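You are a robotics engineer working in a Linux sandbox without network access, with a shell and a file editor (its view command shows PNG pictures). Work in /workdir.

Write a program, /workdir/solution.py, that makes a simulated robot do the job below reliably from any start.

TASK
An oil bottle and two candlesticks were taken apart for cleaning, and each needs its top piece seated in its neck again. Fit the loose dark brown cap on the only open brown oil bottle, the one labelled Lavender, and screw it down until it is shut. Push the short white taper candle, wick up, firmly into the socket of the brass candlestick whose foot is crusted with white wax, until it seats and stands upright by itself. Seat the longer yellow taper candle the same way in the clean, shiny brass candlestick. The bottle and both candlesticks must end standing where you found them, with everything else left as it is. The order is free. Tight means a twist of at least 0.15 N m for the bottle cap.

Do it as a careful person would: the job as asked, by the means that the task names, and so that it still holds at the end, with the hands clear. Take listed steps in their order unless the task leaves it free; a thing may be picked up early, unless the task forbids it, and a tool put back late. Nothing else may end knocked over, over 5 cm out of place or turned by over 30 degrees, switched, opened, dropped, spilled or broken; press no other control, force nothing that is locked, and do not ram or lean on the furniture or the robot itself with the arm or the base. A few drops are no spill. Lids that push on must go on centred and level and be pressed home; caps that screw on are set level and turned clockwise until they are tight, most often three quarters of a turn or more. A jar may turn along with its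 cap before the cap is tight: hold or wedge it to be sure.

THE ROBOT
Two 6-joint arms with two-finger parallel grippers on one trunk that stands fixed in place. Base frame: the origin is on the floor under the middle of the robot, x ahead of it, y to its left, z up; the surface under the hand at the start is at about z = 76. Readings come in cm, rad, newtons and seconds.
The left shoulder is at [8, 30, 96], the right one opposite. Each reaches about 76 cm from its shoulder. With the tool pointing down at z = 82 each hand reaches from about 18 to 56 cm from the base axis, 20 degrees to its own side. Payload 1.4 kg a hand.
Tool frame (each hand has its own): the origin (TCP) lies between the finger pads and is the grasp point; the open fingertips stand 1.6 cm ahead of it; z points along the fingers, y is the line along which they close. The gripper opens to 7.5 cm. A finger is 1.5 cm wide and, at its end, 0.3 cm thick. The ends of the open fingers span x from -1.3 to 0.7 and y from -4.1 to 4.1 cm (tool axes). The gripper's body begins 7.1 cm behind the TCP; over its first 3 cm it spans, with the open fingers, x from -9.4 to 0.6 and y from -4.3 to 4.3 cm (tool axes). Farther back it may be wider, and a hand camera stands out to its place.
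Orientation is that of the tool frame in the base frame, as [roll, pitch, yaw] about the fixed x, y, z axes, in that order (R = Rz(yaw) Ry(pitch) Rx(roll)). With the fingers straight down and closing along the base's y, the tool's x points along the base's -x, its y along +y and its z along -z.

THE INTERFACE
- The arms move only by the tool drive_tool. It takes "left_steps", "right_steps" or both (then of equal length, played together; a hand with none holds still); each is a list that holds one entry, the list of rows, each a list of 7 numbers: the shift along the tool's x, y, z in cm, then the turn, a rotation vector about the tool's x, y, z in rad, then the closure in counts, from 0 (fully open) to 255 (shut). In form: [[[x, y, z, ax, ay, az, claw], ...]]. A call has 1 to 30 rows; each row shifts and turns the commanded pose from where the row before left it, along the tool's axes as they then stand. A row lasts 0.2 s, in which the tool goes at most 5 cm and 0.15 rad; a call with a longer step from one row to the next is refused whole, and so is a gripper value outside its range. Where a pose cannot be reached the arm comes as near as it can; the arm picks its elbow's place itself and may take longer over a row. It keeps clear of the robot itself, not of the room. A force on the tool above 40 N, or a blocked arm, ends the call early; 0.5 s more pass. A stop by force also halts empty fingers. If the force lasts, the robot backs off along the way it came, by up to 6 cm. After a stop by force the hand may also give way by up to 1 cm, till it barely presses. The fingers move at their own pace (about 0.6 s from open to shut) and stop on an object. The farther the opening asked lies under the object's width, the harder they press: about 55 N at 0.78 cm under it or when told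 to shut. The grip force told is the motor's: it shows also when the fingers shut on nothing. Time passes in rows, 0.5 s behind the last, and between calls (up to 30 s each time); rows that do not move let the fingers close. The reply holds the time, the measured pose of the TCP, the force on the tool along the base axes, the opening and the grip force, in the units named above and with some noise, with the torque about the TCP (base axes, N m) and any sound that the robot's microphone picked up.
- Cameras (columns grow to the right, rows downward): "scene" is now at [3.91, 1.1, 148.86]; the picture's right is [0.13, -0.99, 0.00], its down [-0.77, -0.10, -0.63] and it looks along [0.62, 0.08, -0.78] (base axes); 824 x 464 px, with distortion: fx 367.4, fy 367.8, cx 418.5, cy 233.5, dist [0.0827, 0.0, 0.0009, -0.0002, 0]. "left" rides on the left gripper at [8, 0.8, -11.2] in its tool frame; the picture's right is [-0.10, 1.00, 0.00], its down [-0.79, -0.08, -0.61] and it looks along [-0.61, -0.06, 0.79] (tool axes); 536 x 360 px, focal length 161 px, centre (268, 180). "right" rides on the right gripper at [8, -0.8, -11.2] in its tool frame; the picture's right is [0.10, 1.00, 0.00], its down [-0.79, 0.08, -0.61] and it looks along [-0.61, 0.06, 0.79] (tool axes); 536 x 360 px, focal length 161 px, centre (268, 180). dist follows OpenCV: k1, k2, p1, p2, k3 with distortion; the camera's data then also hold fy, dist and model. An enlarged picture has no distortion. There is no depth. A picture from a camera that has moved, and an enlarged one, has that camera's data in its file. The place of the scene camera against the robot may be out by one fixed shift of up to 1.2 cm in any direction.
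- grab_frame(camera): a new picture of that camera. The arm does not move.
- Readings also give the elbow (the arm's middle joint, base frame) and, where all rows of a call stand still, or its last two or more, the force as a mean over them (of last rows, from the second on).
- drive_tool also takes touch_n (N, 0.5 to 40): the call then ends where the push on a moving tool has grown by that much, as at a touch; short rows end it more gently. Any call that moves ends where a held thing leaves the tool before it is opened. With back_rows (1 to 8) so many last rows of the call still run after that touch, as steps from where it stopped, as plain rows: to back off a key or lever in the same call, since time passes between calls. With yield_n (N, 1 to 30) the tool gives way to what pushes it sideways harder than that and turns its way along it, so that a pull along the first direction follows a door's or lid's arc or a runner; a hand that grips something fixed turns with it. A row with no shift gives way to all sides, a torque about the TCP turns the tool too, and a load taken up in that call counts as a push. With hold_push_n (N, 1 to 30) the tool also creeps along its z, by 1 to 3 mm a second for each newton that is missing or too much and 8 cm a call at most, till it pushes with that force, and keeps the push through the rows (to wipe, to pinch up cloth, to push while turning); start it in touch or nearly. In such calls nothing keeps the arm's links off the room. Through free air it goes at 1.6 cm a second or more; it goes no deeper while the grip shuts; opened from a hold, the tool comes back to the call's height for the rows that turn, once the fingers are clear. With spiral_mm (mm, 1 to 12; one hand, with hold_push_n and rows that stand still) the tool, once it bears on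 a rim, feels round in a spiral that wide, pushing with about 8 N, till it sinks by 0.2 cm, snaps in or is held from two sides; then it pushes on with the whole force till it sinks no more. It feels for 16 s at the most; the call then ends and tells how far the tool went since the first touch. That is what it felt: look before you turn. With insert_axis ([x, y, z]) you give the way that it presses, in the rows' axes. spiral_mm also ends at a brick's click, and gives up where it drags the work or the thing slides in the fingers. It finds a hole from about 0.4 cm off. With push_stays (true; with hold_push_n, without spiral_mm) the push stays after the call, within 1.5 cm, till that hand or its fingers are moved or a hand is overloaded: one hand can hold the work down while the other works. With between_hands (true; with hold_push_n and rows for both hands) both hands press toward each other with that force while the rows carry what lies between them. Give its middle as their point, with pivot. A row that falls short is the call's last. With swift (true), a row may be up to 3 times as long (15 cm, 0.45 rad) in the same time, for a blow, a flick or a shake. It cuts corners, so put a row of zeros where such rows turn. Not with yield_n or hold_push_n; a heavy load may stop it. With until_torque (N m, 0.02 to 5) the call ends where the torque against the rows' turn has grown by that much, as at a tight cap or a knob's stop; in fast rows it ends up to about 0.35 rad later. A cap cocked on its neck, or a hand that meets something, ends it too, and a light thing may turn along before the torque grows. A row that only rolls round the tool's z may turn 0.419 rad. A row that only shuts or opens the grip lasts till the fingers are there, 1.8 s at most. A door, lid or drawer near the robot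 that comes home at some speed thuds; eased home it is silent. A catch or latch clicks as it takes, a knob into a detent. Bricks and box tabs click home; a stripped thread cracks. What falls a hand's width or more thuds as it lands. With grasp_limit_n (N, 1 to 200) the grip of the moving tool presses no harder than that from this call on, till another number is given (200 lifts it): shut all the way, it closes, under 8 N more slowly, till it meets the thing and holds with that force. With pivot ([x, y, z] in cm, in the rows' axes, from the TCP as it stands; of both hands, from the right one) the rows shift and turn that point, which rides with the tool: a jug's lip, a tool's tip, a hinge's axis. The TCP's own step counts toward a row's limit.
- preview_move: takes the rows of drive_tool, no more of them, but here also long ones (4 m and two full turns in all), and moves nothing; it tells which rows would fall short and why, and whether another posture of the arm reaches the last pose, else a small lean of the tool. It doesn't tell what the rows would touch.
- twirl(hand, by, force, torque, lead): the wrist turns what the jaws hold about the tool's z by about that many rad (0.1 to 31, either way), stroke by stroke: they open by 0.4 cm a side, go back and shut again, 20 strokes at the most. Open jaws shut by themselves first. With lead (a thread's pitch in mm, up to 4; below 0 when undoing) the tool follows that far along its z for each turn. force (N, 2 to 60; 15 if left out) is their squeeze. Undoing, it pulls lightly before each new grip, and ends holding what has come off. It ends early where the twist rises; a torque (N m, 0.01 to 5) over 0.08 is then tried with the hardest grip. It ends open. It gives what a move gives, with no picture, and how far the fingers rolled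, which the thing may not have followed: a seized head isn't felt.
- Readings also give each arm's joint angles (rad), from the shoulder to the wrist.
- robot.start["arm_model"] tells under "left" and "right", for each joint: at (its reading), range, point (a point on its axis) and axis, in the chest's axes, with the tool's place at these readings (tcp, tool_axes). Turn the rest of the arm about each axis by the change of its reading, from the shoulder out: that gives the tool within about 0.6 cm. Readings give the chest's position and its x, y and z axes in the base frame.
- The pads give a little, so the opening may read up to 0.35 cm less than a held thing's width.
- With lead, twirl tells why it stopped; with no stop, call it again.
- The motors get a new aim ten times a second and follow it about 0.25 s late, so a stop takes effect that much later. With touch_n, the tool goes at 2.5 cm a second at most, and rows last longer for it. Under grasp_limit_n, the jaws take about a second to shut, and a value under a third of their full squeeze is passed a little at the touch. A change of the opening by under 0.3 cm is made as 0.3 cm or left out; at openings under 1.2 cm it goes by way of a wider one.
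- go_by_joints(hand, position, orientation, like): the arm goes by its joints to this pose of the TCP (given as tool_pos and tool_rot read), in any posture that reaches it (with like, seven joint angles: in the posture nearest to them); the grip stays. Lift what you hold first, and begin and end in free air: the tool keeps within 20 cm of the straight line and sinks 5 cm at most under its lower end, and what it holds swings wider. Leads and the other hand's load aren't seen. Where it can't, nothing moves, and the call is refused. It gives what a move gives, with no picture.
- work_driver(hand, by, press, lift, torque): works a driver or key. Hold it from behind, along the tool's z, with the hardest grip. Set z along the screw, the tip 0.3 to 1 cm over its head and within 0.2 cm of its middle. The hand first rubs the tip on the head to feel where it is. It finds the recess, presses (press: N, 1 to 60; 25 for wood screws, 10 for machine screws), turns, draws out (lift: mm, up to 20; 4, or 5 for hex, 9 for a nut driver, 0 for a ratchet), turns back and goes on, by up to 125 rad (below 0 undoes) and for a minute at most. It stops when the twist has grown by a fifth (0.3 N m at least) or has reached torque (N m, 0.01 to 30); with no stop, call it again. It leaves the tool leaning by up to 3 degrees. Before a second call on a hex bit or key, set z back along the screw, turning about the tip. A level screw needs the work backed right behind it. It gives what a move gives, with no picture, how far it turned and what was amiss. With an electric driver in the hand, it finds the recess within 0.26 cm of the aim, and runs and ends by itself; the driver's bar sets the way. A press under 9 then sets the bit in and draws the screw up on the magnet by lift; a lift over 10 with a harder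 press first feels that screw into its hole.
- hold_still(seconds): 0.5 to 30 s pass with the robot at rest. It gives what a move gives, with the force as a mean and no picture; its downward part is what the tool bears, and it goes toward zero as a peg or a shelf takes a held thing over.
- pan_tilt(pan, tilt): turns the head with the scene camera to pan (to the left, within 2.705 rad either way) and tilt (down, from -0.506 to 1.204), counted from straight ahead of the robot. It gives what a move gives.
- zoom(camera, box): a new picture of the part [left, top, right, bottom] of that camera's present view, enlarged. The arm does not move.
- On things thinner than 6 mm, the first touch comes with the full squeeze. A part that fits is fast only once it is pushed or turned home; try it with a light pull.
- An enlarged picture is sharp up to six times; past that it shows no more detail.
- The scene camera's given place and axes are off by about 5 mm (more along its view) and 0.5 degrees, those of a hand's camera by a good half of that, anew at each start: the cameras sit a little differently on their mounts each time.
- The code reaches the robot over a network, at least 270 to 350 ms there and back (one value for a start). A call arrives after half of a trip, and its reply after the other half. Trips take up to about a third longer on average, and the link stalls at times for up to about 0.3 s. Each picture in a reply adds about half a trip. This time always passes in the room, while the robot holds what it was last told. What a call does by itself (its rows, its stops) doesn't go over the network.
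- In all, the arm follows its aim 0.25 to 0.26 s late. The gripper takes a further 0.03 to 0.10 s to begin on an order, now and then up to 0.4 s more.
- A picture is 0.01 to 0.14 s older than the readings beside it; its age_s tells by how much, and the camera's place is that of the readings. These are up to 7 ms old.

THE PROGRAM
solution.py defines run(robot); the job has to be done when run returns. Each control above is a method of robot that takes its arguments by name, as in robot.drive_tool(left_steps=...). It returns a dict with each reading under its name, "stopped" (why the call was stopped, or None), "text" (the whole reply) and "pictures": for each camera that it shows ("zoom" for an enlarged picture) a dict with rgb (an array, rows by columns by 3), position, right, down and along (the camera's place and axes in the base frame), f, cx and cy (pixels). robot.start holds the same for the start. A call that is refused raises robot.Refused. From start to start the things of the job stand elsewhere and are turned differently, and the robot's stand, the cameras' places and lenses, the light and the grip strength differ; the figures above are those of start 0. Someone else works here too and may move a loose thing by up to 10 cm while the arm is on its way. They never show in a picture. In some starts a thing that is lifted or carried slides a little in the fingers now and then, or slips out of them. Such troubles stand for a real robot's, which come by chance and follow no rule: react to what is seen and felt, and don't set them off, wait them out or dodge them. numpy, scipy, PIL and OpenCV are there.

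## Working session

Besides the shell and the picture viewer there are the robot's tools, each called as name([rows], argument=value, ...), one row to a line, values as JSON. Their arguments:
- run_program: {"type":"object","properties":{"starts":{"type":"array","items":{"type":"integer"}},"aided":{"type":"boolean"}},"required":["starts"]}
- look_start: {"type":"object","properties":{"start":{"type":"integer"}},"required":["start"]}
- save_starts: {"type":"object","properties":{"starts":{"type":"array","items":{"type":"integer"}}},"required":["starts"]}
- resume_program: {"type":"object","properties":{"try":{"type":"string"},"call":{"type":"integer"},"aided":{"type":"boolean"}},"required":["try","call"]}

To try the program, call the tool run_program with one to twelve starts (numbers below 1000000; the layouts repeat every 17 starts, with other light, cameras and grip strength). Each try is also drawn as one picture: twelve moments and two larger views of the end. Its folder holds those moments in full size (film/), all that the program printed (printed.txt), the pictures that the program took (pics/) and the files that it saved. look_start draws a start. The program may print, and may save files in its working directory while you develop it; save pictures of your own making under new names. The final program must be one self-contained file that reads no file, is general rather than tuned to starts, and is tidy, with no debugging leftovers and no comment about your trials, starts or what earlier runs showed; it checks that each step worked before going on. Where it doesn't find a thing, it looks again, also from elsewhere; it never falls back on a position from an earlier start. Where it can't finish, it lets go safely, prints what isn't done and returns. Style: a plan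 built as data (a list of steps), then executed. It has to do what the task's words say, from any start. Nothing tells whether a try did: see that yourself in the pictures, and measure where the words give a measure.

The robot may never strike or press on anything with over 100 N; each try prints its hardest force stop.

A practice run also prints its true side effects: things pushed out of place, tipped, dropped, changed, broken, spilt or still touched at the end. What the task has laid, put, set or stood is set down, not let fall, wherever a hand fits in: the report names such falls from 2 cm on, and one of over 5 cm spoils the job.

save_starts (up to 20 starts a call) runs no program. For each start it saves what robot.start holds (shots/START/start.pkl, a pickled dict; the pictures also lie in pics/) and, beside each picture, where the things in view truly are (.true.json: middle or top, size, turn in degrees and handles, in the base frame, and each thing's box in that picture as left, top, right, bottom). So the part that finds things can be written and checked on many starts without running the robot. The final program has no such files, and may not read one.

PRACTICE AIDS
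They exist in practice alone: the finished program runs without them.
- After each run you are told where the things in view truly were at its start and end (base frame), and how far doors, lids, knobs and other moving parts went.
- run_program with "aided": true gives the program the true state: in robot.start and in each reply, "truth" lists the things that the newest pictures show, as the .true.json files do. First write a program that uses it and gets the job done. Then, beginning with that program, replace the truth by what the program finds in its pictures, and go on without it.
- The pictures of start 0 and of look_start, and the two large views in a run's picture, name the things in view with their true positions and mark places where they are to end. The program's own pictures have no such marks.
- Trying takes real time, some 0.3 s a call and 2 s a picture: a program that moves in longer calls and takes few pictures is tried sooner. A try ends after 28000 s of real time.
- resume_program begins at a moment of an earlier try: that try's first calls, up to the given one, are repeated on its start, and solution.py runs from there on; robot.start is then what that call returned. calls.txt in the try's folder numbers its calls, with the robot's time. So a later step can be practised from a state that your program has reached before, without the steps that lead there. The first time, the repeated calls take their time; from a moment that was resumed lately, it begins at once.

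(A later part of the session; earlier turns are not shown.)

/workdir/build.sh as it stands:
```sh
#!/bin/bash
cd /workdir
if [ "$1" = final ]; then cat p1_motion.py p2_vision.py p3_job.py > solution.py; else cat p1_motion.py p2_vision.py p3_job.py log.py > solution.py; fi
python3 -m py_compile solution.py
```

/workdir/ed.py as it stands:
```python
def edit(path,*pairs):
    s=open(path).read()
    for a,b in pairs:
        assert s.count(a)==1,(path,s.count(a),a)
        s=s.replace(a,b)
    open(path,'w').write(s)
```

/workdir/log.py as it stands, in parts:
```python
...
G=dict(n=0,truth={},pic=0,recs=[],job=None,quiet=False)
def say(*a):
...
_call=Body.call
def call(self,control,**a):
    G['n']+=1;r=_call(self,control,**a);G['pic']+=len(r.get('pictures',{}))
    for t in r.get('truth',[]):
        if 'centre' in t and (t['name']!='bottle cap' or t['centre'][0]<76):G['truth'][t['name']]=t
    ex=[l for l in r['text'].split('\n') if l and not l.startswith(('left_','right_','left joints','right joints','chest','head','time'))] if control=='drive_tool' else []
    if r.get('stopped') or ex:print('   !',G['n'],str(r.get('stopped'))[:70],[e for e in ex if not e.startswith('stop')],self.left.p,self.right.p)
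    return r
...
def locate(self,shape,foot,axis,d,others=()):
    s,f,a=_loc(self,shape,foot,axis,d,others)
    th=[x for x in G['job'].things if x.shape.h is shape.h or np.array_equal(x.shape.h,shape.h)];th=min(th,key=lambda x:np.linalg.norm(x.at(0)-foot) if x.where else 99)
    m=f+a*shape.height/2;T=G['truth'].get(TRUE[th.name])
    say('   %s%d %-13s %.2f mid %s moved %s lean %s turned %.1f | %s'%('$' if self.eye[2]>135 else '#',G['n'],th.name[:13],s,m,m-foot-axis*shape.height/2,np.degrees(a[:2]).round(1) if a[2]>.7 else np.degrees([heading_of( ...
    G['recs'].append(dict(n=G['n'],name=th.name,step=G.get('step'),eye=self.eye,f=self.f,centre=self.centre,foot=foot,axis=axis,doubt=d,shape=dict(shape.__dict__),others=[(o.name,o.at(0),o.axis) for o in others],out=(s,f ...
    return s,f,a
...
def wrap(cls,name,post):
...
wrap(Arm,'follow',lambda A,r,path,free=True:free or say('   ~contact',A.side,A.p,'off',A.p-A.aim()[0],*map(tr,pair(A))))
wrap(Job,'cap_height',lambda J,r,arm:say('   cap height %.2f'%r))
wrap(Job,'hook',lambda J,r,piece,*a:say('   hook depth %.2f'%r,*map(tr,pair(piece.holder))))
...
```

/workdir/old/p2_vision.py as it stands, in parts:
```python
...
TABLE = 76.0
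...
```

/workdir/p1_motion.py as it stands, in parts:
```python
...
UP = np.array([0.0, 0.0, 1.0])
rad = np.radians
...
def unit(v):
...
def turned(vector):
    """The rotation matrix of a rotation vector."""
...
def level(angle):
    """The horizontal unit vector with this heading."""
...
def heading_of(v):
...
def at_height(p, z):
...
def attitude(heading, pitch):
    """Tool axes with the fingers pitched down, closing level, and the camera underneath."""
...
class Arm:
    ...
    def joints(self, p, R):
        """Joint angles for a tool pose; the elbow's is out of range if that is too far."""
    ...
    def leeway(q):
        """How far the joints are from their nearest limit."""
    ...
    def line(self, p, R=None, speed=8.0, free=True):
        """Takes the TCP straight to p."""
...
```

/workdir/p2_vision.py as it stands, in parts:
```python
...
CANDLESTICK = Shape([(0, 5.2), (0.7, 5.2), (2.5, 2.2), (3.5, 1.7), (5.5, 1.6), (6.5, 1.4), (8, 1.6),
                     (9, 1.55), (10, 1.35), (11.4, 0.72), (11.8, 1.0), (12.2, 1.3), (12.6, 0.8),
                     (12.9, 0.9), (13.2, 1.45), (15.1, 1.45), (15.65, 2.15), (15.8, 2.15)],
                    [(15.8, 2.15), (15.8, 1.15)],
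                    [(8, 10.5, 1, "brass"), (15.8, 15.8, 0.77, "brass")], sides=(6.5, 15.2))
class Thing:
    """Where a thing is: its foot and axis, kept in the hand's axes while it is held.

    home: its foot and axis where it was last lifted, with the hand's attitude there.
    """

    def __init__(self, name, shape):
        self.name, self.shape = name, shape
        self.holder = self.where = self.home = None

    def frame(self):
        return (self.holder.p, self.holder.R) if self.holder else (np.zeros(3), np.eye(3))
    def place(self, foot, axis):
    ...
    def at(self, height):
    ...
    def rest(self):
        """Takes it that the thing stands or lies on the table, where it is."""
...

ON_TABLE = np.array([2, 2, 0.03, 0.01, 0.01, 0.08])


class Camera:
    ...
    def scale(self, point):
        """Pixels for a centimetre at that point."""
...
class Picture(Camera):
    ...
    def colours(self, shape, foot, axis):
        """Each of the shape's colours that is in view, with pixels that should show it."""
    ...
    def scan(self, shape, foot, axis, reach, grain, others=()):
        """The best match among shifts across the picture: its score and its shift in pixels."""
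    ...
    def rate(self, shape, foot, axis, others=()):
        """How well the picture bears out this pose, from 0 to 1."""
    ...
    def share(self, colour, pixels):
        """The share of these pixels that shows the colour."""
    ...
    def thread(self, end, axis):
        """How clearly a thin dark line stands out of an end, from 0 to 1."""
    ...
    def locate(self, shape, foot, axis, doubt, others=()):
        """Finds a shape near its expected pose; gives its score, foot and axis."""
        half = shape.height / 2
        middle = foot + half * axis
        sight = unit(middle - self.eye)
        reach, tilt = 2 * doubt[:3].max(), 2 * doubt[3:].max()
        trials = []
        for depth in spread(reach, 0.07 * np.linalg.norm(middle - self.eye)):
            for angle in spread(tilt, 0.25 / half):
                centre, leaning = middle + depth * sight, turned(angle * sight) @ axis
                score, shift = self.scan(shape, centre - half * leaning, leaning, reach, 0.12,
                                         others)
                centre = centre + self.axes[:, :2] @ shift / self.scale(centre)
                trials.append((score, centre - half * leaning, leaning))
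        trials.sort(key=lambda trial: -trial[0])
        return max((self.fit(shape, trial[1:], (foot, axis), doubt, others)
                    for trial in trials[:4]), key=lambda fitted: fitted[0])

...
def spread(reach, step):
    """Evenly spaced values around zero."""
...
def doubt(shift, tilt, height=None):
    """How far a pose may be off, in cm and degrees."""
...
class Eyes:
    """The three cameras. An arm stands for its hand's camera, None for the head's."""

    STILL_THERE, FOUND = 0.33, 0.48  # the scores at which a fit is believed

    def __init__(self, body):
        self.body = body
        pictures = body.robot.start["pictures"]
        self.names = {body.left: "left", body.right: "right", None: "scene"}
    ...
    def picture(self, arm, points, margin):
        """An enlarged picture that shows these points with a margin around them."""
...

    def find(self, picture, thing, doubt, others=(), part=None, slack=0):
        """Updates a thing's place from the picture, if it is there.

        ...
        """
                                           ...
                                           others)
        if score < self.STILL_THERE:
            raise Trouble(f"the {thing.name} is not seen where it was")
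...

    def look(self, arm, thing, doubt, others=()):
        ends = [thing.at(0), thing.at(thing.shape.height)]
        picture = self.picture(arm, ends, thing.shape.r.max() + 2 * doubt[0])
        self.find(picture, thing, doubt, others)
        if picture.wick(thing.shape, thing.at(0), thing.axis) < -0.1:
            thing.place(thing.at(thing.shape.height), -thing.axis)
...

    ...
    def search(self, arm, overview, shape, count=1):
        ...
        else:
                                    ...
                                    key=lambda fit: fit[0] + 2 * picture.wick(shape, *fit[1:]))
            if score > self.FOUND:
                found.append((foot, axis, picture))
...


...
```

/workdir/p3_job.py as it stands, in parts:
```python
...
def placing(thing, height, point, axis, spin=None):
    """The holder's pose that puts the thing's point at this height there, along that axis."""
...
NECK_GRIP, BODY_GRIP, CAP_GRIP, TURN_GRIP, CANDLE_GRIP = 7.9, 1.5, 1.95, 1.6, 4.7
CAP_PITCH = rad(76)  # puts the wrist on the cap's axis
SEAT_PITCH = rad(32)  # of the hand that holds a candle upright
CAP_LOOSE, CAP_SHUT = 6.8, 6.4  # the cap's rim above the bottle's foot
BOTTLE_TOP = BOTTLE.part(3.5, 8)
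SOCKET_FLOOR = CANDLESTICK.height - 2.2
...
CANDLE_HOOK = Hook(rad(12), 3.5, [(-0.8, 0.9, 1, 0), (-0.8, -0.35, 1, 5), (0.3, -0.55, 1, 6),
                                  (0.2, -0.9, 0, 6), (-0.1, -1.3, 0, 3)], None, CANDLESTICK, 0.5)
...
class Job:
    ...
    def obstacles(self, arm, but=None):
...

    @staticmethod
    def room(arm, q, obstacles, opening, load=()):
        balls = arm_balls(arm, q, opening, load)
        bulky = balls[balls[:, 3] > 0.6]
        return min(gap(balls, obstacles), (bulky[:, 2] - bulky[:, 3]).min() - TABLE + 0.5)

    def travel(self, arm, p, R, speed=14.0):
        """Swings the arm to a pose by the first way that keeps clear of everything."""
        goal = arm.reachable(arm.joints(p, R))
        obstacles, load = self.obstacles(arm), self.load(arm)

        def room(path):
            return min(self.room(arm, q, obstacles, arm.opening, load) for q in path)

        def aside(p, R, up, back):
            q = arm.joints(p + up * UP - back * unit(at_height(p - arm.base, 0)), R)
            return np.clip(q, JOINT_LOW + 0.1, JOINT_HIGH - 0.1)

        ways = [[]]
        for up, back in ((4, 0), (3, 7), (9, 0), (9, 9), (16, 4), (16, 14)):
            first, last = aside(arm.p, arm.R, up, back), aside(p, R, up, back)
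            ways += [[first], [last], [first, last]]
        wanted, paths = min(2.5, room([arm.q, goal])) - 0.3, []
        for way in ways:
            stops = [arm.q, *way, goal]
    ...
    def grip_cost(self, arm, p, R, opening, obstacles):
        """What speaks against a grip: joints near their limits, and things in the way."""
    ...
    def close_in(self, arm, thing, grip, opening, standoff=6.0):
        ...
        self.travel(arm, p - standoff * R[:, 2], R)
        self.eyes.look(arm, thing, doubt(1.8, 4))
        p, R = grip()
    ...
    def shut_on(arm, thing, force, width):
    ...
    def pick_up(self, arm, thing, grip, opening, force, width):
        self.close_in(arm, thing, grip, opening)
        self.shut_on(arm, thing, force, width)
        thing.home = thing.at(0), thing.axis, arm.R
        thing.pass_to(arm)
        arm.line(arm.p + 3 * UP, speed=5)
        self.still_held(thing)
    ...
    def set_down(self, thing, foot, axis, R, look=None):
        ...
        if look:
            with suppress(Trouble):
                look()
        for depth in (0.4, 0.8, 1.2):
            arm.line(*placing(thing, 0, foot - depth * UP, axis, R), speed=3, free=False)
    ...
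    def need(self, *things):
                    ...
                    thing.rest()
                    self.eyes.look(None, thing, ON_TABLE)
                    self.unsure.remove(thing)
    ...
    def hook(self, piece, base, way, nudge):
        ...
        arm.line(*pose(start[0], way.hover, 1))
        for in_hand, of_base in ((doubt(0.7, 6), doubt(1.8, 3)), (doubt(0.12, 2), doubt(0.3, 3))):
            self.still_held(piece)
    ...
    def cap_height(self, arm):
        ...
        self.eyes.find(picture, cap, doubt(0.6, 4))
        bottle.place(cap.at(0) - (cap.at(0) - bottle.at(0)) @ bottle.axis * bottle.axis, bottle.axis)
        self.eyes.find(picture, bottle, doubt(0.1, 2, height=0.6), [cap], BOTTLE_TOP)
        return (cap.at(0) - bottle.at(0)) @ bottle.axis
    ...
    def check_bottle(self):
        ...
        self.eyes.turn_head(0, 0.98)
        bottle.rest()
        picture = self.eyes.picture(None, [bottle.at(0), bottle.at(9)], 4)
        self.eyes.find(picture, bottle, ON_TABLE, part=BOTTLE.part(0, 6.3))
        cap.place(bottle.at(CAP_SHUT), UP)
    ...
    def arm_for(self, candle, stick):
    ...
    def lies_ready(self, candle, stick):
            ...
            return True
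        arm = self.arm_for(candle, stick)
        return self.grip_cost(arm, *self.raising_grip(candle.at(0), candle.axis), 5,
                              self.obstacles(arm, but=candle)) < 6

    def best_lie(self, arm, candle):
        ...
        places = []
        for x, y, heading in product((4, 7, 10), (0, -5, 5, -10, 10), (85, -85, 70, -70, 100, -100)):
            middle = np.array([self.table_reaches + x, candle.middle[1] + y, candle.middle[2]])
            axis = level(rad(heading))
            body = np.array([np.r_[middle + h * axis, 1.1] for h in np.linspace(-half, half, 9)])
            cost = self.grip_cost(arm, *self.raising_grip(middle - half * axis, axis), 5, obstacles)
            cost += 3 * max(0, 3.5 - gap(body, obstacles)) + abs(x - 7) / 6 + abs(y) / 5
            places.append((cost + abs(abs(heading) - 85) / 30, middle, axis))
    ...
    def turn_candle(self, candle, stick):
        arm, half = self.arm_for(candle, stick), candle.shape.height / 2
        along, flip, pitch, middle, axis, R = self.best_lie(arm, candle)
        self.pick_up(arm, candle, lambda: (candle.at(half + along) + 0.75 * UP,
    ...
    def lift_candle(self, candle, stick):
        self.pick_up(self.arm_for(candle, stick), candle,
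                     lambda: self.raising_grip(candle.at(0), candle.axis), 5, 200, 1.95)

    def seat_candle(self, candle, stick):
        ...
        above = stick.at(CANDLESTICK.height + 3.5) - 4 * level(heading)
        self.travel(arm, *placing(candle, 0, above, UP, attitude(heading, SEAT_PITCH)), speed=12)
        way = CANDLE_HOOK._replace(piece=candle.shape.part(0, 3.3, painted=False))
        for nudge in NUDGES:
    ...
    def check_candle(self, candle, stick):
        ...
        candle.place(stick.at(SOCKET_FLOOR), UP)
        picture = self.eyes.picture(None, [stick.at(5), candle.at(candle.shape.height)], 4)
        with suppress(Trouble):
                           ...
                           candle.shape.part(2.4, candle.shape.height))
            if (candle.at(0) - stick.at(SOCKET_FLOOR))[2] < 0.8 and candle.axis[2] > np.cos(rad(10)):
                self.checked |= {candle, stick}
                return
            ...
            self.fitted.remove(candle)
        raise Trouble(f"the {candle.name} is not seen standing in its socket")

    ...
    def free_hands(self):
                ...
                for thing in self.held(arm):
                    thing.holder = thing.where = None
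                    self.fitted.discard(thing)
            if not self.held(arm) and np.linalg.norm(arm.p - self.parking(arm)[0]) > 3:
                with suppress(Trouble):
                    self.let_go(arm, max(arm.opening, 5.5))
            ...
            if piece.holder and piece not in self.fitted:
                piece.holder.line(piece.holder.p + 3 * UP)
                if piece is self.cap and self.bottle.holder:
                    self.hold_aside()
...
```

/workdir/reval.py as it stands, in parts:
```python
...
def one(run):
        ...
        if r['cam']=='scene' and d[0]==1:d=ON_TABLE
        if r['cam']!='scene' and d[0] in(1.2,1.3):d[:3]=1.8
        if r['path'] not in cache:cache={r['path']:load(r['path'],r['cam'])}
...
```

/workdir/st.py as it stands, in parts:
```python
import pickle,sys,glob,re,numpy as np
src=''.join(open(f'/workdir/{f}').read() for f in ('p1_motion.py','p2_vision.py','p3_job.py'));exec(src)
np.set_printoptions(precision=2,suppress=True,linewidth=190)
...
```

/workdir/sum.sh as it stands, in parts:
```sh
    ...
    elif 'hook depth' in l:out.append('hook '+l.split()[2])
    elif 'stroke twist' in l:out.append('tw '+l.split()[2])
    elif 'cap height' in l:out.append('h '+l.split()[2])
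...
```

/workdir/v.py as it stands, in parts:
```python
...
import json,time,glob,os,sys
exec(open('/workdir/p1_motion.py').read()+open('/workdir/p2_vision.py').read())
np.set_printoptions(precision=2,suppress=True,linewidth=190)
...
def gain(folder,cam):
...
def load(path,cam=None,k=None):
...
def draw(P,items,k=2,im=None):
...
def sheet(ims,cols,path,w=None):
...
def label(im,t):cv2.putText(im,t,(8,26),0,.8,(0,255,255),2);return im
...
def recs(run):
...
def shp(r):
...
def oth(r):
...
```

```bash
cd /workdir && cat > t5.py <<'E'
from v import *
O=pickle.load(open('reval.pkl','rb'))
pick=[o for o in O if o['step']=='hand_over' and np.linalg.norm(o['dp'])>.3 or o['step']=='turn_candle' and o['cam']!='scene' and o['s']<.33 and o['s2']>.2 or o['step']=='search' and o['name']=='yellow candle' and o['err']>3.5 and o['s2']>.41 or o['step']=='fit_cap' and np.linalg.norm(o['dp'])>.3 or o['step']=='lift_candle' and np.linalg.norm(o['dp'])>.3]
ims=[]
for o in pick:
    print(o['run'],o['n'],o['name'],round(o['s'],2),round(o['s2'],2),o['dp'],round(o['err'],1))
    r=[r for r in recs(o['run']) if r['n']==o['n'] and r['name']==o['name'] and r['out'][0]==o['s']][0];P=load(r['path'],r['cam']);d=r['doubt'].copy()
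    if r['cam']=='scene':d=ON_TABLE
    elif d[0]in(1.2,1.3):d[:3]=1.8
    s,f,a=P.locate(shp(r),r['foot'],r['axis'],d,oth(r))
    ims.append(label(draw(P,[(shp(r),*r['out'][1:],(0,0,255)),(shp(r),f,a,(0,255,0))]),'%s %d %.2f>%.2f'%(o['run'][9:],o['n'],o['s'],s)))
sheet(ims[:9],3,'view/a.png',400)
E
python3 t5.py
```

```text
031_start100 64 oil bottle 0.58 0.45 [2.15 2.95 1.8 ] 5.3
031_start15 204 yellow candle 0.4 0.49 [ 0.03  0.44 -0.05] 0.7
034_start104 209 yellow candle 0.38 0.42 [ 0.05 -0.01  0.  ] 25.4
034_start110 48 cap 0.58 0.59 [-0.24  0.11  0.19] 0.8
034_start111 139 white candle 0.28 0.33 [-0.34 -0.16 -1.8 ] 3.9
```

View /workdir/view/a.png

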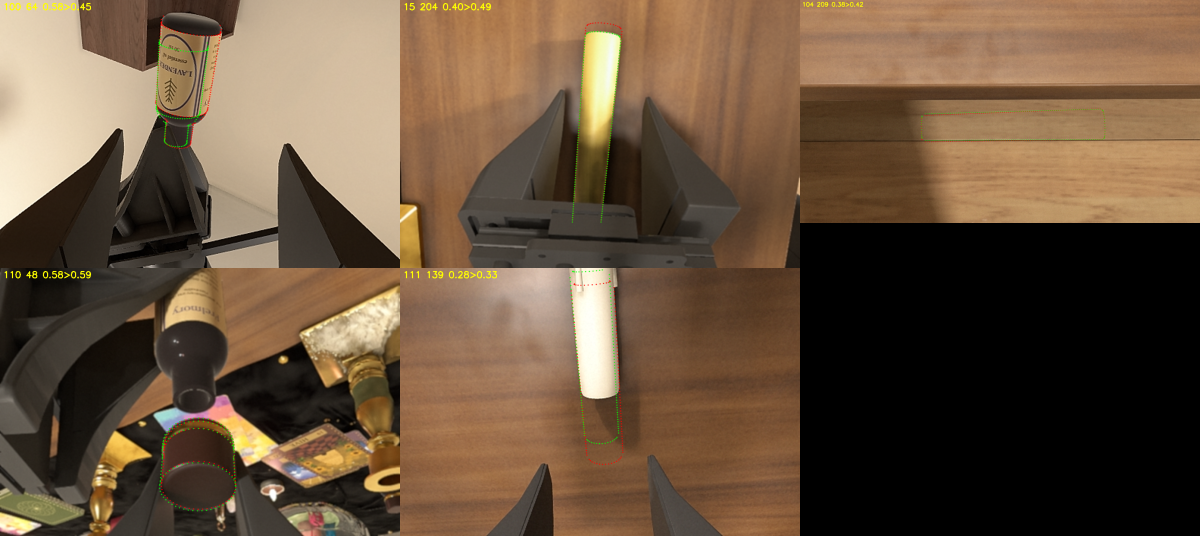

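```bash
cd /workdir && python3 - <<'E'
from ed import edit
edit('p2_vision.py',
('''for trial in trials[:4])''','''for trial in trials[:10])'''),
('''    STILL_THERE, FOUND = 0.33, 0.48  # the scores at which a fit is believed

''',''),
('''ON_TABLE = np.array([2, 2, 0.03, 0.01, 0.01, 0.08])
''','''ON_TABLE = np.array([2, 2, 0.03, 0.01, 0.01, 0.08])  # the doubt about a thing at rest
STILL_THERE, FOUND = 0.33, 0.48  # the scores at which a fit is believed
'''),
('''part=None, slack=0):''','''part=None, slack=0, least=STILL_THERE):'''),
('''        if score < self.STILL_THERE:''','''        if score < least:'''),
('''if score > self.FOUND:''','''if score > FOUND:'''),
('''    def look(self, arm, thing, doubt, others=()):
''','''    def look(self, arm, thing, doubt, least=STILL_THERE):
        """Updates a thing's place from a new picture, if it is there and the right way round."""
'''),
('''        self.find(picture, thing, doubt, others)
        if picture.wick''','''        self.find(picture, thing, doubt, least=least)
        if picture.wick'''))
edit('p3_job.py',
('''self.eyes.look(arm, thing, doubt(1.8, 4))''','''self.eyes.look(arm, thing, doubt(1.8, 4), FOUND)'''),
('''self.eyes.look(None, thing, ON_TABLE)''','''self.eyes.look(None, thing, ON_TABLE, FOUND)'''))
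E
cat > t6.py <<'E'
from v import *
r=[r for r in recs('031_start100') if r['n']==64][0];P=load(r['path'],r['cam']);print(r['out'],P.locate(shp(r),r['foot'],r['axis'],r['doubt']))
ims=[]
for run,st in (('034_start110','hand_over'),('034_start110','fit_cap'),('034_start110','take_back'),('034_start110','search')):
    r=[r for r in recs(run) if r['step']==st and r['name'] in('oil bottle','cap')][0];P=load(r['path'],r['cam']);im=draw(P,[])
    ims.append(im if r['cam']=='scene' else im[::-1,::-1].copy())
sheet(ims,4,'view/a.png',400)
E
python3 t6.py
```

```text
(np.float64(0.5803326345949303), array([36.6 , 16.78, 83.85]), array([0.07, 0.01, 1.  ])) (np.float64(0.4474039389709853), array([38.94, 19.84, 85.64]), array([ 0.03, -0.02,  1.  ]))
```

View /workdir/view/a.png

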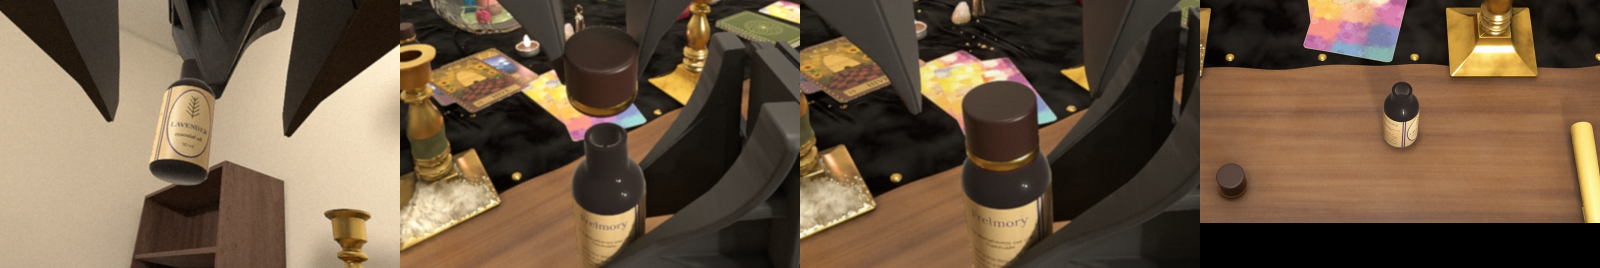

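```bash
cd /workdir && cat > t6.py <<'E'
from v import *
r=[r for r in recs('031_start100') if r['n']==64][0];P=load(r['path'],r['cam']);sh=shp(r);s,f,a=r['out']
print(P.rate(sh,f,a),P.gain,r['foot'],r['axis'],r['doubt'],P.eye)
B=np.minimum(P.rgb*P.gain,255*P.gain.min())+1
for c,px in P.colours(sh,f,a):
    u,v=np.rint(px).astype(int).T;b=B[v,u];print(c,P.share(c,px),np.median(b[:,0]),np.median(b[:,1]/b[:,0]),np.median(b[:,2]/b[:,0]))
foot,axis,d=r['foot'],r['axis'],r['doubt'];half=4;middle=foot+half*axis;sight=unit(middle-P.eye);reach,tilt=2*d[:3].max(),2*d[3:].max()
print('true depth shift',(f+half*a-middle)@sight,(f+half*a-middle))
for depth in spread(reach,.07*np.linalg.norm(middle-P.eye)):
    print(round(depth,1),[ (round(float(x[0]),2),x[1].tolist()) for x in (P.scan(sh,middle+depth*sight-half*(turned(an*sight)@axis),turned(an*sight)@axis,reach,.12) for an in spread(tilt,.25/half))])
E
python3 t6.py
```

```text
0.5872993952962468 [0.9  0.92 0.98] [35.23 16.47 86.89] [ 0. -0.  1.] [1.8  1.8  1.8  0.07 0.07 0.07] [26.37 -0.5  81.17]
label 0.7026813 108.21204 0.8277749 0.57899624
glass 1.0 44.2149 0.8470085 0.81769
true depth shift -0.419051876342574 [ 1.65  0.36 -3.05]
-3.0 [(0.29, [-21, -75]), (0.33, [-27, -78]), (0.37, [-33, -81]), (0.46, [-18, -75]), (0.41, [-18, -78])]
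-1.5 [(0.3, [-27, -75]), (0.42, [-18, -75]), (0.51, [-18, -78]), (0.45, [-21, -78]), (0.42, [-27, -78])]
0.0 [(0.29, [-22, -68]), (0.42, [-22, -66]), (0.41, [-22, -62]), (0.49, [-22, -64]), (0.34, [-22, -70])]
1.5 [(0.43, [-20, -66]), (0.48, [-24, -64]), (0.44, [-26, -60]), (0.4, [-22, -60]), (0.33, [-22, -58])]
3.0 [(0.42, [-20, -56]), (0.5, [-26, -60]), (0.5, [-28, -60]), (0.46, [-28, -58]), (0.33, [-32, -58])]
```

```bash
cd /workdir && cat > t7.py <<'E'
from v import *
from collections import defaultdict
D=defaultdict(list)
for run in sorted(os.path.basename(p) for p in glob.glob('runs/03[0-4]_*')):
    if not os.path.exists(f'runs/{run}/recs.pkl'):continue
    for r in pickle.load(open(f'runs/{run}/recs.pkl','rb')):
        if r['eye'][2]<135 and r['doubt'][0]>1.1 and r['out'][0]>.4:
            h=r['shape']['height']/2;d=r['out'][1]+h*r['out'][2]-r['foot']-h*r['axis'];D[r['step'],r['name']].append(d)
for k,A in D.items():
    A=np.array(A);print(k,len(A),'mean',A.mean(0),'sd',A.std(0),'largest',np.sort(np.linalg.norm(A,axis=1))[::-1][:4])
E
python3 t7.py
```

```text
('search', 'oil bottle') 25 mean [-0.11 -0.16  0.26] sd [0.66 0.84 0.44] largest [2.49 1.78 1.66 1.64]
('hand_over', 'oil bottle') 20 mean [ 0.35 -0.06 -0.14] sd [0.9  0.69 1.53] largest [3.97 3.49 3.06 2.43]
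('lift_cap', 'cap') 20 mean [ 0.05 -0.27 -0.09] sd [0.71 0.85 0.4 ] largest [2.63 1.47 1.47 1.39]
('fit_cap', 'oil bottle') 30 mean [ 0.08 -0.07 -0.04] sd [0.17 0.19 0.18] largest [0.71 0.63 0.52 0.49]
('take_back', 'cap') 20 mean [ 0.03  0.07 -0.01] sd [0.16 0.11 0.18] largest [0.53 0.46 0.39 0.35]
('turn_candle', 'white candle') 18 mean [ 0.14 -0.27  0.22] sd [0.65 0.89 0.43] largest [3.13 1.81 1.7  1.56]
('lift_candle', 'white candle') 20 mean [-0.27  0.05  0.18] sd [0.79 0.53 0.59] largest [2.84 1.89 1.48 1.45]
('seat_candle', 'waxy candlestick') 20 mean [ 0.03 -0.33 -0.06] sd [0.53 0.97 0.71] largest [3.21 2.07 1.88 1.85]
('turn_candle', 'yellow candle') 21 mean [-0.13  0.25  0.  ] sd [0.79 0.71 0.28] largest [2.53 1.81 1.6  1.59]
('lift_candle', 'yellow candle') 30 mean [-0.14 -0.03  0.19] sd [0.81 0.57 0.36] largest [2.18 1.62 1.61 1.61]
('seat_candle', 'shiny candlestick') 18 mean [ 0.03  0.05 -0.2 ] sd [0.63 0.72 0.88] largest [2.47 2.15 1.97 1.56]
```

```bash
cd /workdir && python3 - <<'E'
from ed import edit
edit('p2_vision.py',
('''                score, shift = self.scan(shape, centre - half * leaning, leaning, reach, 0.12,
                                         others)
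                centre = centre + self.axes[:, :2] @ shift / self.scale(centre)
''','''                for within in (reach, 0.8)[:1 + (reach > 2)]:
                    score, shift = self.scan(shape, centre - half * leaning, leaning, within, 0.12,
                                             others)
                    centre = centre + self.axes[:, :2] @ shift / self.scale(centre)
'''),('trials[:10]','trials[:6]'))
edit('p3_job.py',('doubt(1.8, 4), FOUND','doubt(2.4, 4), FOUND'),('doubt(1.8, 3)','doubt(2, 3)'))
edit('reval.py',("if r['cam']!='scene' and d[0] in(1.2,1.3):d[:3]=1.8","if r['cam']!='scene' and d[0] in(1.2,1.3,1.8):d[:3]=2 if d[0]==1.2 else 2.4\n        if d[0]<2:continue"))
E
time OMP_NUM_THREADS=1 OPENBLAS_NUM_THREADS=1 python3 reval.py; python3 reval2.py | awk '/False|others \[[0-9]/' | cut -c1-170
```

```text
('check_candle', 'waxy c', True, 2.0) 20 old min 0.50 new min 0.51 med 0.62 t 0.9 shifted 0 | others [0.55 0.55]
('fit_cap', 'oil bo', False, 2.0) 30 old min 0.52 new min 0.53 med 0.61 t 0.7 shifted 0 | others []
('hand_over', 'oil bo', False, 2.4) 20 old min 0.56 new min 0.57 med 0.64 t 0.8 shifted 0 | others []
('lift_candle', 'white ', False, 2.4) 20 old min 0.74 new min 0.83 med 0.87 t 0.6 shifted 0 | others []
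('lift_candle', 'yellow', False, 2.4) 30 old min 0.67 new min 0.70 med 0.82 t 1.1 shifted 0 | others []
('lift_cap', 'cap', False, 2.4) 20 old min 0.72 new min 0.77 med 0.87 t 0.7 shifted 0 | others []
('search', 'oil bo', False, 2.4) 25 old min 0.63 new min 0.64 med 0.75 t 0.8 shifted 1 | others []
('search', 'white ', True, 2.0) 50 old min 0.43 new min 0.64 med 0.75 t 0.6 shifted 2 | others [0.36 0.35 0.32 0.32 0.31]
('search', 'yellow', True, 2.0) 63 old min 0.33 new min 0.53 med 0.75 t 0.7 shifted 11 | others [0.65 0.64 0.64 0.42 0.42]
('seat_candle', 'shiny ', False, 2.0) 18 old min 0.59 new min 0.68 med 0.78 t 0.8 shifted 0 | others []
('seat_candle', 'waxy c', False, 2.0) 20 old min 0.51 new min 0.60 med 0.70 t 0.9 shifted 1 | others []
('take_back', 'cap', False, 2.4) 20 old min 0.66 new min 0.66 med 0.73 t 0.7 shifted 0 | others []
('turn_candle', 'white ', False, 2.4) 18 old min 0.45 new min 0.74 med 0.83 t 0.6 shifted 2 | others [0.95 0.1  0.07 0.06 0.04]
('turn_candle', 'yellow', False, 2.4) 21 old min 0.67 new min 0.71 med 0.89 t 1.1 shifted 3 | others [0.13 0.05]
('turn_candle', 'yellow', True, 2.0) 5 old min 0.67 new min 0.81 med 0.88 t 0.7 shifted 0 | others [0.88 0.8  0.08 0.01]
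real	3m52.910s
user	7m25.996s
sys	0m8.597s
```

```bash
cd /workdir && python3 - <<'E'
from ed import edit
edit('p3_job.py',
('''SEAT_PITCH = rad(32)  # of the hand that holds a candle upright
''','''SEAT_PITCHES = rad([32, 26, 20, 14])  # of the hand that holds a candle upright
'''),
('''        self.shut_on(arm, thing, force, width)
        thing.home = thing.at(0), thing.axis, arm.R
''','''        self.shut_on(arm, thing, force, width)
        stays = thing is self.bottle and thing.home
        thing.home = thing.home[0] if stays else thing.at(0), thing.axis, arm.R
'''),
('''        bottle.rest()
        picture = self.eyes.picture(None, [bottle.at(0), bottle.at(9)], 4)
''','''        bottle.place(at_height(bottle.home[0], TABLE), UP)
        picture = self.eyes.picture(None, [bottle.at(0), bottle.at(9)], 5)
'''),
('''    @staticmethod
    def raising_grip(foot, axis):
        """The grip on a lying candle from which the wrist can stand it wick up."""
        return foot + CANDLE_GRIP * axis + 0.75 * UP, attitude(heading_of(axis), SEAT_PITCH + np.pi / 2)

    def lies_ready(self, candle, stick):
        if candle.holder or candle in self.fitted:
            return True
        arm = self.arm_for(candle, stick)
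        return self.grip_cost(arm, *self.raising_grip(candle.at(0), candle.axis), 5,
                              self.obstacles(arm, but=candle)) < 6

    def best_lie(self, arm, candle):
''','''    @staticmethod
    def seat_pitch(arm, stick):
        """The steepest pitch at which the hand reaches over the candlestick with some to spare."""
        heading = heading_of(stick.at(0) - arm.base)
        p = stick.at(CANDLESTICK.height + CANDLE_HOOK.hover + CANDLE_GRIP) + 2.5 * level(heading)
        for pitch in SEAT_PITCHES:
            if arm.leeway(arm.joints(p, attitude(heading, pitch + CANDLE_HOOK.lean))) > 0.1:
                break
        return pitch

    def raising_grip(self, arm, stick, foot, axis):
        """The grip on a lying candle from which the wrist can stand it wick up."""
        return (foot + CANDLE_GRIP * axis + 0.75 * UP,
                attitude(heading_of(axis), self.seat_pitch(arm, stick) + np.pi / 2))

    def lies_ready(self, candle, stick):
        if candle.holder or candle in self.fitted:
            return True
        arm = self.arm_for(candle, stick)
        return self.grip_cost(arm, *self.raising_grip(arm, stick, candle.at(0), candle.axis), 5,
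                              self.obstacles(arm, but=candle)) < 6

    def best_lie(self, arm, candle, stick):
'''),
('''        for x, y, heading in product((4, 7, 10), (0, -5, 5, -10, 10), (85, -85, 70, -70, 100, -100)):
''','''        for x, y, heading in product((4, 7, 10), (0, -5, 5, -10, 10),
                                     (85, -85, 70, -70, 100, -100)):
'''),
('''            cost = self.grip_cost(arm, *self.raising_grip(middle - half * axis, axis), 5, obstacles)
''','''            p, R = self.raising_grip(arm, stick, middle - half * axis, axis)
            cost = self.grip_cost(arm, p, R, 5, obstacles)
'''),
('self.best_lie(arm, candle)','self.best_lie(arm, candle, stick)'),
('''        self.pick_up(self.arm_for(candle, stick), candle,
                     lambda: self.raising_grip(candle.at(0), candle.axis), 5, 200, 1.95)
''','''        arm = self.arm_for(candle, stick)
        self.pick_up(arm, candle, lambda: self.raising_grip(arm, stick, candle.at(0), candle.axis),
                     5, 200, 1.95)
'''),
('''        self.travel(arm, *placing(candle, 0, above, UP, attitude(heading, SEAT_PITCH)), speed=12)
''','''        R = attitude(heading, self.seat_pitch(arm, stick))
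        self.travel(arm, *placing(candle, 0, above, UP, R), speed=12)
'''),
('''candle.at(candle.shape.height)], 4)''','''candle.at(candle.shape.height)], 5)'''),
('''            if (candle.at(0) - stick.at(SOCKET_FLOOR))[2] < 0.8 and candle.axis[2] > np.cos(rad(10)):
''','''            if ((candle.at(0) - stick.at(SOCKET_FLOOR))[2] < 0.8
                    and candle.axis[2] > np.cos(rad(10))
                    and picture.thread(candle.at(candle.shape.height), candle.axis) > 0.15):
'''),
('is not seen standing in its socket','is not seen standing wick up in its socket'),
('''                    thing.holder = thing.where = None
                    self.fitted.discard(thing)
''','''                    thing.holder = thing.where = None
                    if not self.tight:
                        self.fitted.discard(thing)
'''),
('''                piece.holder.line(piece.holder.p + 3 * UP)
''','''                with suppress(Trouble):
                    piece.holder.line(piece.holder.p + 3 * UP)
'''),
('''        bottle.place(cap.at(0) - (cap.at(0) - bottle.at(0)) @ bottle.axis * bottle.axis, bottle.axis)
''','''        height = (cap.at(0) - bottle.at(0)) @ bottle.axis
        bottle.place(cap.at(0) - height * bottle.axis, bottle.axis)
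'''))
edit('p2_vision.py',('home: its foot and axis where it was last lifted,','home: its foot and axis where it was lifted,'))
edit('log.py',("G['recs'].append(dict(","G['recs'].append(dict(cam=G.get('cam'),"),
("    G['n']+=1;r=_call(self,control,**a);","    G['n']+=1;G['cam']=a.get('camera',G.get('cam'));r=_call(self,control,**a);"),
("wrap(Job,'cap_height'","wrap(Picture,'wick',lambda P,r,sh,*a:sh.wick and say('   $wick %.2f'%r))\nwrap(Job,'cap_height'"))
edit('sum.sh',("    elif 'stroke twist' in l","    elif l.startswith('   pressed'):out.append('seated '+(re.findall(r' (t\\d+)',l) or ['?'])[0])\n    elif 'stroke twist' in l"))
E
sed -n 1,200p dry.py | head -60; ./build.sh && time python3 dry.py 2>&1 | tail -22
```

```text
# kinematic dry run of the plan: python3 dry.py [moved] 
import sys,json,pickle,time,traceback,io,contextlib
exec(''.join(open(f'/workdir/{f}').read() for f in ('p1_motion.py','p2_vision.py','p3_job.py')))
np.set_printoptions(precision=1,suppress=True,linewidth=190)
TRUE={'oil bottle':'lavender oil bottle','cap':'bottle cap','white candle':'white taper candle','yellow candle':'yellow taper candle','waxy candlestick':'waxy candlestick','shiny candlestick':'brass candlestick'}
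class Fake:
    class Refused(Exception):pass
    def __init__(s,k):
        s.start=pickle.load(open(f'shots/{k}/start.pkl','rb'));s.r={k:v for k,v in s.start.items() if k!='pictures'};s.r['stopped']=None;s.rows=0;s.calls=0;s.tw=0;s.minroom=(9,'')
    def drive_tool(s,**a):
        s.calls+=1;J=s.job
        for arm in J.arms:
            side=arm.side
            if side+'_steps' not in a:continue
            p=np.array(s.r[side+'_tool_pos']);R=Rotation.from_euler('xyz',s.r[side+'_tool_rot']).as_matrix()
            ob=J.obstacles(arm);ld=J.load(arm)
            for row in a[side+'_steps'][0]:
                p=p+R@row[:3];R=R@turned(row[3:6]);s.rows+=1
                q=arm.joints(p,R)
                if arm.leeway(q)<.01:print('LIMIT',side,s.step,q)
            w=7.5*(1-row[6]/255)
            if w<.1 and J.held(arm):w=arm.opening
            elif w<.1:
                th=min((t for t in J.things if t.where),key=lambda t:np.linalg.norm(t.balls()[:,:3]-p,axis=1).min());h=(p-th.at(0))@th.axis
                w=2*float(th.shape.radius(min(h,th.shape.height-.3)))-.05
                if J.cap in J.fitted and side==J.capper.side and J.bottle.holder:w=2.6
            s.r[side+'_tool_pos']=p;s.r[side+'_tool_rot']=Rotation.from_matrix(R).as_euler('xyz');s.r[side+'_gripper_width']=w
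            if s.step=='screw it tight':s.tw+=1;s.r[side+'_torque']=[0,0,.8*(s.tw>33)]
        return dict(s.r)
Arm.lead=lambda s:np.zeros(6)
Eyes.picture=lambda *a:None;Eyes.find=lambda *a,**k:None
def trial(k,moved=None):
    F=Fake(k);J=Job(F);F.job=J;T={}
    base=json.load(open(f'shots/{k}/pics/000_scene.true.json'))['things'];T={t['name']:t for t in base if t['name']!='bottle cap' or t['centre'][0]<70}
    sh=np.array(T['bottle cap']['centre'])-[39,13,77.1]
    C={'white candle':[40.7,30,77]+sh,'yellow candle':[38.5,-21,77]+sh,'waxy candlestick':[56,22,83.9]+sh,'shiny candlestick':[56,-13,83.9]+sh,'cap':T['bottle cap']['centre'],'oil bottle':T['lavender oil bottle']['centre']}
    for t in J.things:
        ax=np.array([-1.,0,0]) if t.name.endswith('candle') else UP;t.place(np.array(C[t.name])-ax*t.shape.height/2,ax)
    J.table_reaches=32+sh[0];note=''
    if moved is not None:
        rng=np.random.default_rng(moved);t=J.things[rng.integers(4)];f,a=t.at(0),t.axis;m=t.middle
        while True:
            m2=m+rng.uniform(5,10)*level(rng.uniform(0,7));a2=turned([0,0,rng.uniform(-.6,.6) if moved%3 else rng.uniform(-3,3)])@a;t.place(m2-a2*t.shape.height/2,a2)
            if min(gap(t.balls(),o.balls()) for o in J.things if o is not t)>.3 and m2[0]>29+sh[0]:break
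        note=f'{t.name} -> {m2} {np.degrees(heading_of(a2)):.0f}'
    def survey():J.park(*J.arms)
    J.need=lambda *a:None
    J.check_bottle=lambda:(survey(),J.checked.add(J.bottle));J.check_candle=lambda c,s:(survey(),J.checked.add(c))
    J.cap_height=lambda arm:(J.cap.place(J.bottle.at(6.4),J.bottle.axis),6.4)[1]
    t0=time.time();F.step='survey';survey();out=[]
    for name,steps,_ in J.plan():
        try:
            for st in steps:
                F.step=st.what
                if not st.done():st.action()
        except Trouble as e:out.append(f'{name}/{st.what}: {e}');break
    if not out:
        for arm in J.arms:J.park(arm)
    print(k,note,'calls',F.calls,'rows',F.rows,'%.1fs'%(time.time()-t0),out or 'ok',flush=True)
if __name__=='__main__':
Traceback (most recent call last):
  File "/workdir/dry.py", line 64, in <module>
    for k in range(17):trial(k)
                       ~~~~~^^^
  File "/workdir/dry.py", line 55, in trial
    if not st.done():st.action()
                     ~~~~~~~~~^^
  File "<string>", line 1084, in lift_bottle
  File "<string>", line 957, in pick_up
  File "<string>", line 942, in close_in
  File "<string>", line 729, in look
AttributeError: 'NoneType' object has no attribute 'wick'
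real	0m1.243s
user	0m1.295s
sys	0m0.154s
```

```bash
cd /workdir && sed -i 's/^Eyes.picture=lambda \*a:None;/Eyes.picture=Eyes.look=lambda *a:None;/' dry.py && tail -5 dry.py && (python3 dry.py > dry_a.txt 2>&1 & python3 dry.py 0 40 > dry_b.txt 2>&1; wait; grep -vc "ok$" dry_a.txt; grep -v "ok$" dry_a.txt | cut -c1-200 | head; echo; grep -c "ok$" dry_b.txt;  grep -v "ok$" dry_b.txt | cut -c1-220 | head -20)
```

```text
if __name__=='__main__':
    if len(sys.argv)>1:
        for m in range(int(sys.argv[1]),int(sys.argv[2])):trial(m%17,m)
    else:
        for k in range(17):trial(k)
0

40
```

```bash
cd /workdir && cat dev.json && ./build.sh && cp p1_motion.py p2_vision.py p3_job.py old/
```

```text
{}
```

run_program(starts=[103,104,109,217,244,240,202,201,246,227,232,205], aided=true)

```text
start 103: the program ran to its end; ended at 425 s after 210 calls; force stops 0; side effects: none; picture: runs/038_start103/film.png
truly, at the start (base frame, cm): lavender oil bottle middle [51.3, 6.5, 80.0], turned -6.0 degrees; white taper candle middle [50.7, 30.0, 77.0], turned -90.0 degrees; waxy candlestick socket top [66.0, 22.0, 89.6], turned -89.0 degrees; yellow taper candle middle [48.5, -21.0, 77.0], turned -90.0 degrees; brass candlestick socket top [66.0, -13.0, 89.6], turned -97.0 degrees; bottle cap middle [49.0, 13.0, 77.1], turned -90.0 degrees; waxy candlestick middle [66.0, 22.0, 83.9], turned -90.0 degrees; brass candlestick middle [66.0, -13.0, 83.9], turned -90.0 degrees; trust card middle [72.0, -37.6, 76.9], its own corners [[64.8, -32.9, 76.8], [65.0, -42.5, 76.8], [79.2, -42.3, 76.9], [79.0, -32.6, 76.9]], 100% lying open; shelter card middle [71.4, 46.1, 76.2], its own corners [[64.0, 50.5, 76.1], [64.6, 40.8, 76.1], [78.8, 41.7,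 76.1], [78.2, 51.4, 76.1]], 100% lying open; purple stone middle [72.5, 46.0, 77.0], turned 145.0 degrees; marbled listen card middle [72.5, -51.5, 76.1], its own corners [[64.9, -47.4, 76.0], [65.9, -57.1, 76.0], [80.1, -55.6, 76.0], [79.1, -45.9, 76.0]], 100% lying open; marbled begin card middle [71.4, 0.9, 76.1], its own corners [[65.5, 7.1, 76.0], [63.4, -2.4, 76.0], [77.3, -5.4, 76.0], [79.3, 4.1, 76.1]], 100% lying open
truly, at the end (base frame, cm): lavender oil bottle middle [50.9, 6.9, 80.0], turned -19.0 degrees; white taper candle middle [66.1, 22.0, 93.8], turned 76.0 degrees; waxy candlestick socket top [66.0, 22.0, 89.6], turned -88.0 degrees; yellow taper candle middle [65.8, -13.1, 96.1], turned 39.0 degrees; brass candlestick socket top [65.8, -13.1, 89.6], turned -97.0 degrees
                                                                                                                                                                                                                                                                                                                                                                                                                                                                                                                                                                                                                                                                                                                                                                                                                                                                                                                                                                                                                                                                                                                                                                                                                                                                                                                                                                                                                                                                                                                                                                                                                                                   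                                                                                                                                                                                                                                                                                                                                                                                                                                                                                                                                                                                                                                                                                                                                                                                                                                                                                                                                               .

start 104: the program ran to its end; ended at 487 s after 241 calls; force stops 0; side effects: none; picture: runs/038_start104/film.png
truly, at the start (base frame, cm): lavender oil bottle middle [51.3, 5.2, 80.0], turned 54.0 degrees; white taper candle middle [45.7, 30.0, 77.0], turned -90.0 degrees; waxy candlestick socket top [61.0, 22.0, 89.6], turned -89.0 degrees; yellow taper candle middle [43.5, -21.0, 77.0], turned -90.0 degrees; brass candlestick socket top [61.0, -13.0, 89.6], turned -97.0 degrees; bottle cap middle [44.0, 13.0, 77.1], turned -90.0 degrees; waxy candlestick middle [61.0, 22.0, 83.9], turned -90.0 degrees; brass candlestick middle [61.0, -13.0, 83.9], turned -90.0 degrees; trust card middle [67.0, -37.6, 76.9], its own corners [[59.8, -32.9, 76.8], [60.0, -42.5, 76.8], [74.2, -42.3, 76.9], [74.0, -32.6, 76.9]], 100% lying open; shelter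 card middle [66.4, 46.1, 76.2], its own corners [[59.0, 50.5, 76.1], [59.6, 40.8, 76.1], [73.8, 41.7, 76.1], [73.2, 51.4, 76.1]], 100% lying open; purple stone middle [67.5, 46.0, 77.0], turned 145.0 degrees; marbled listen card middle [67.5, -51.5, 76.1], its own corners [[59.9, -47.4, 76.0], [60.9, -57.1, 76.0], [75.1, -55.6, 76.0], [74.1, -45.9, 76.0]], 100% lying open; marbled begin card middle [66.4, 0.9, 76.1], its own corners [[60.5, 7.1, 76.0], [58.4, -2.4, 76.0], [72.3, -5.4, 76.0], [74.3, 4.1, 76.1]], 100% lying open; renewal card middle [66.9, 59.9, 76.2], its own corners [[60.2, 65.3, 76.1], [59.5, 55.6, 76.1], [73.6, 54.5, 76.1], [74.4, 64.2, 76.1]], 100% lying open; marbled breathe card middle [69.4, 2.3, 76.0], its own corners [[61.7, 6.1, 76.0], [63.1, -3.5, 76.0], [77.1, -1.5, 76.0], [75.7, 8.1, 76.0]], 100% lying open; lighter trigger middle [80.4, -33.4, 76.9], slid to -0.0 (shut 0.0, open 0.9)
truly, at the end (base frame, cm): lavender oil bottle middle [50.8, 5.3, 80.0], turned 53.0 degrees; white taper candle middle [61.0, 22.0, 93.8], turned -167.0 degrees; waxy candlestick socket top [61.0, 22.0, 89.6], turned -88.0 degrees; yellow taper candle middle [61.0, -13.0, 96.1], turned 105.0 degrees; brass candlestick socket top [61.0, -13.0, 89.6], turned -97.0 degrees
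truly, parts that move: lighter trigger slides from 0 (shut) to 9 (open) mm: -0 at the start, -0 to -0 on the way, -0 at the end
                                                                                                                                                                                                                                                                                                                                                                                                                                                                                                                                                                                                                                                                                                                                                                                                                                                                                                                                                                                                                                                                                                                                                                                                                                                                                                                                                                                                                                                                                                                                                                                                                                                                                                                                                                                                                                                                                                                                                                                                                                                                                                                                                                                                                                                                                                                                                               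                                                                                                                                                                                                                                   .

start 109: the program ran to its end; ended at 450 s after 223 calls; force stops 0; side effects: none; picture: runs/038_start109/film.png
truly, at the start (base frame, cm): lavender oil bottle middle [60.1, 8.3, 80.0], turned -8.0 degrees; white taper candle middle [50.7, 30.0, 77.0], turned -90.0 degrees; waxy candlestick socket top [66.0, 22.0, 89.6], turned -89.0 degrees; yellow taper candle middle [48.5, -21.0, 77.0], turned -90.0 degrees; brass candlestick socket top [66.0, -13.0, 89.6], turned -97.0 degrees; bottle cap middle [49.0, 13.0, 77.1], turned -90.0 degrees; waxy candlestick middle [66.0, 22.0, 83.9], turned -90.0 degrees; brass candlestick middle [66.0, -13.0, 83.9], turned -90.0 degrees; trust card middle [72.0, -37.6, 76.9], its own corners [[64.8, -32.9, 76.8], [65.0, -42.5, 76.8], [79.2, -42.3, 76.9], [79.0, -32.6, 76.9]], 100% lying open; shelter card middle [71.4, 46.1, 76.2], its own corners [[64.0, 50.5, 76.1], [64.6, 40.8, 76.1], [78.8, 41.7, 76.1], [78.2, 51.4, 76.1]], 100% lying open; purple stone middle [72.5, 46.0, 77.0], turned 145.0 degrees; marbled listen card middle [72.5, -51.5, 76.1], its own corners [[64.9, -47.4, 76.0], [65.9, -57.1, 76.0], [80.1, -55.6, 76.0], [79.1, -45.9, 76.0]], 100% lying open; marbled begin card middle [71.4, 0.9, 76.1], its own corners [[65.5, 7.1, 76.0], [63.4, -2.4, 76.0], [77.3, -5.4, 76.0], [79.3, 4.1, 76.1]], 100% lying open
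truly, at the end (base frame, cm): lavender oil bottle middle [59.5, 8.1, 80.0], turned -11.0 degrees; white taper candle middle [66.1, 22.0, 93.8], turned 63.0 degrees; waxy candlestick socket top [66.0, 22.0, 89.6], turned -88.0 degrees; yellow taper candle middle [66.1, -13.0, 96.1], turned 119.0 degrees; brass candlestick socket top [66.1, -13.0, 89.6], turned -97.0 degrees
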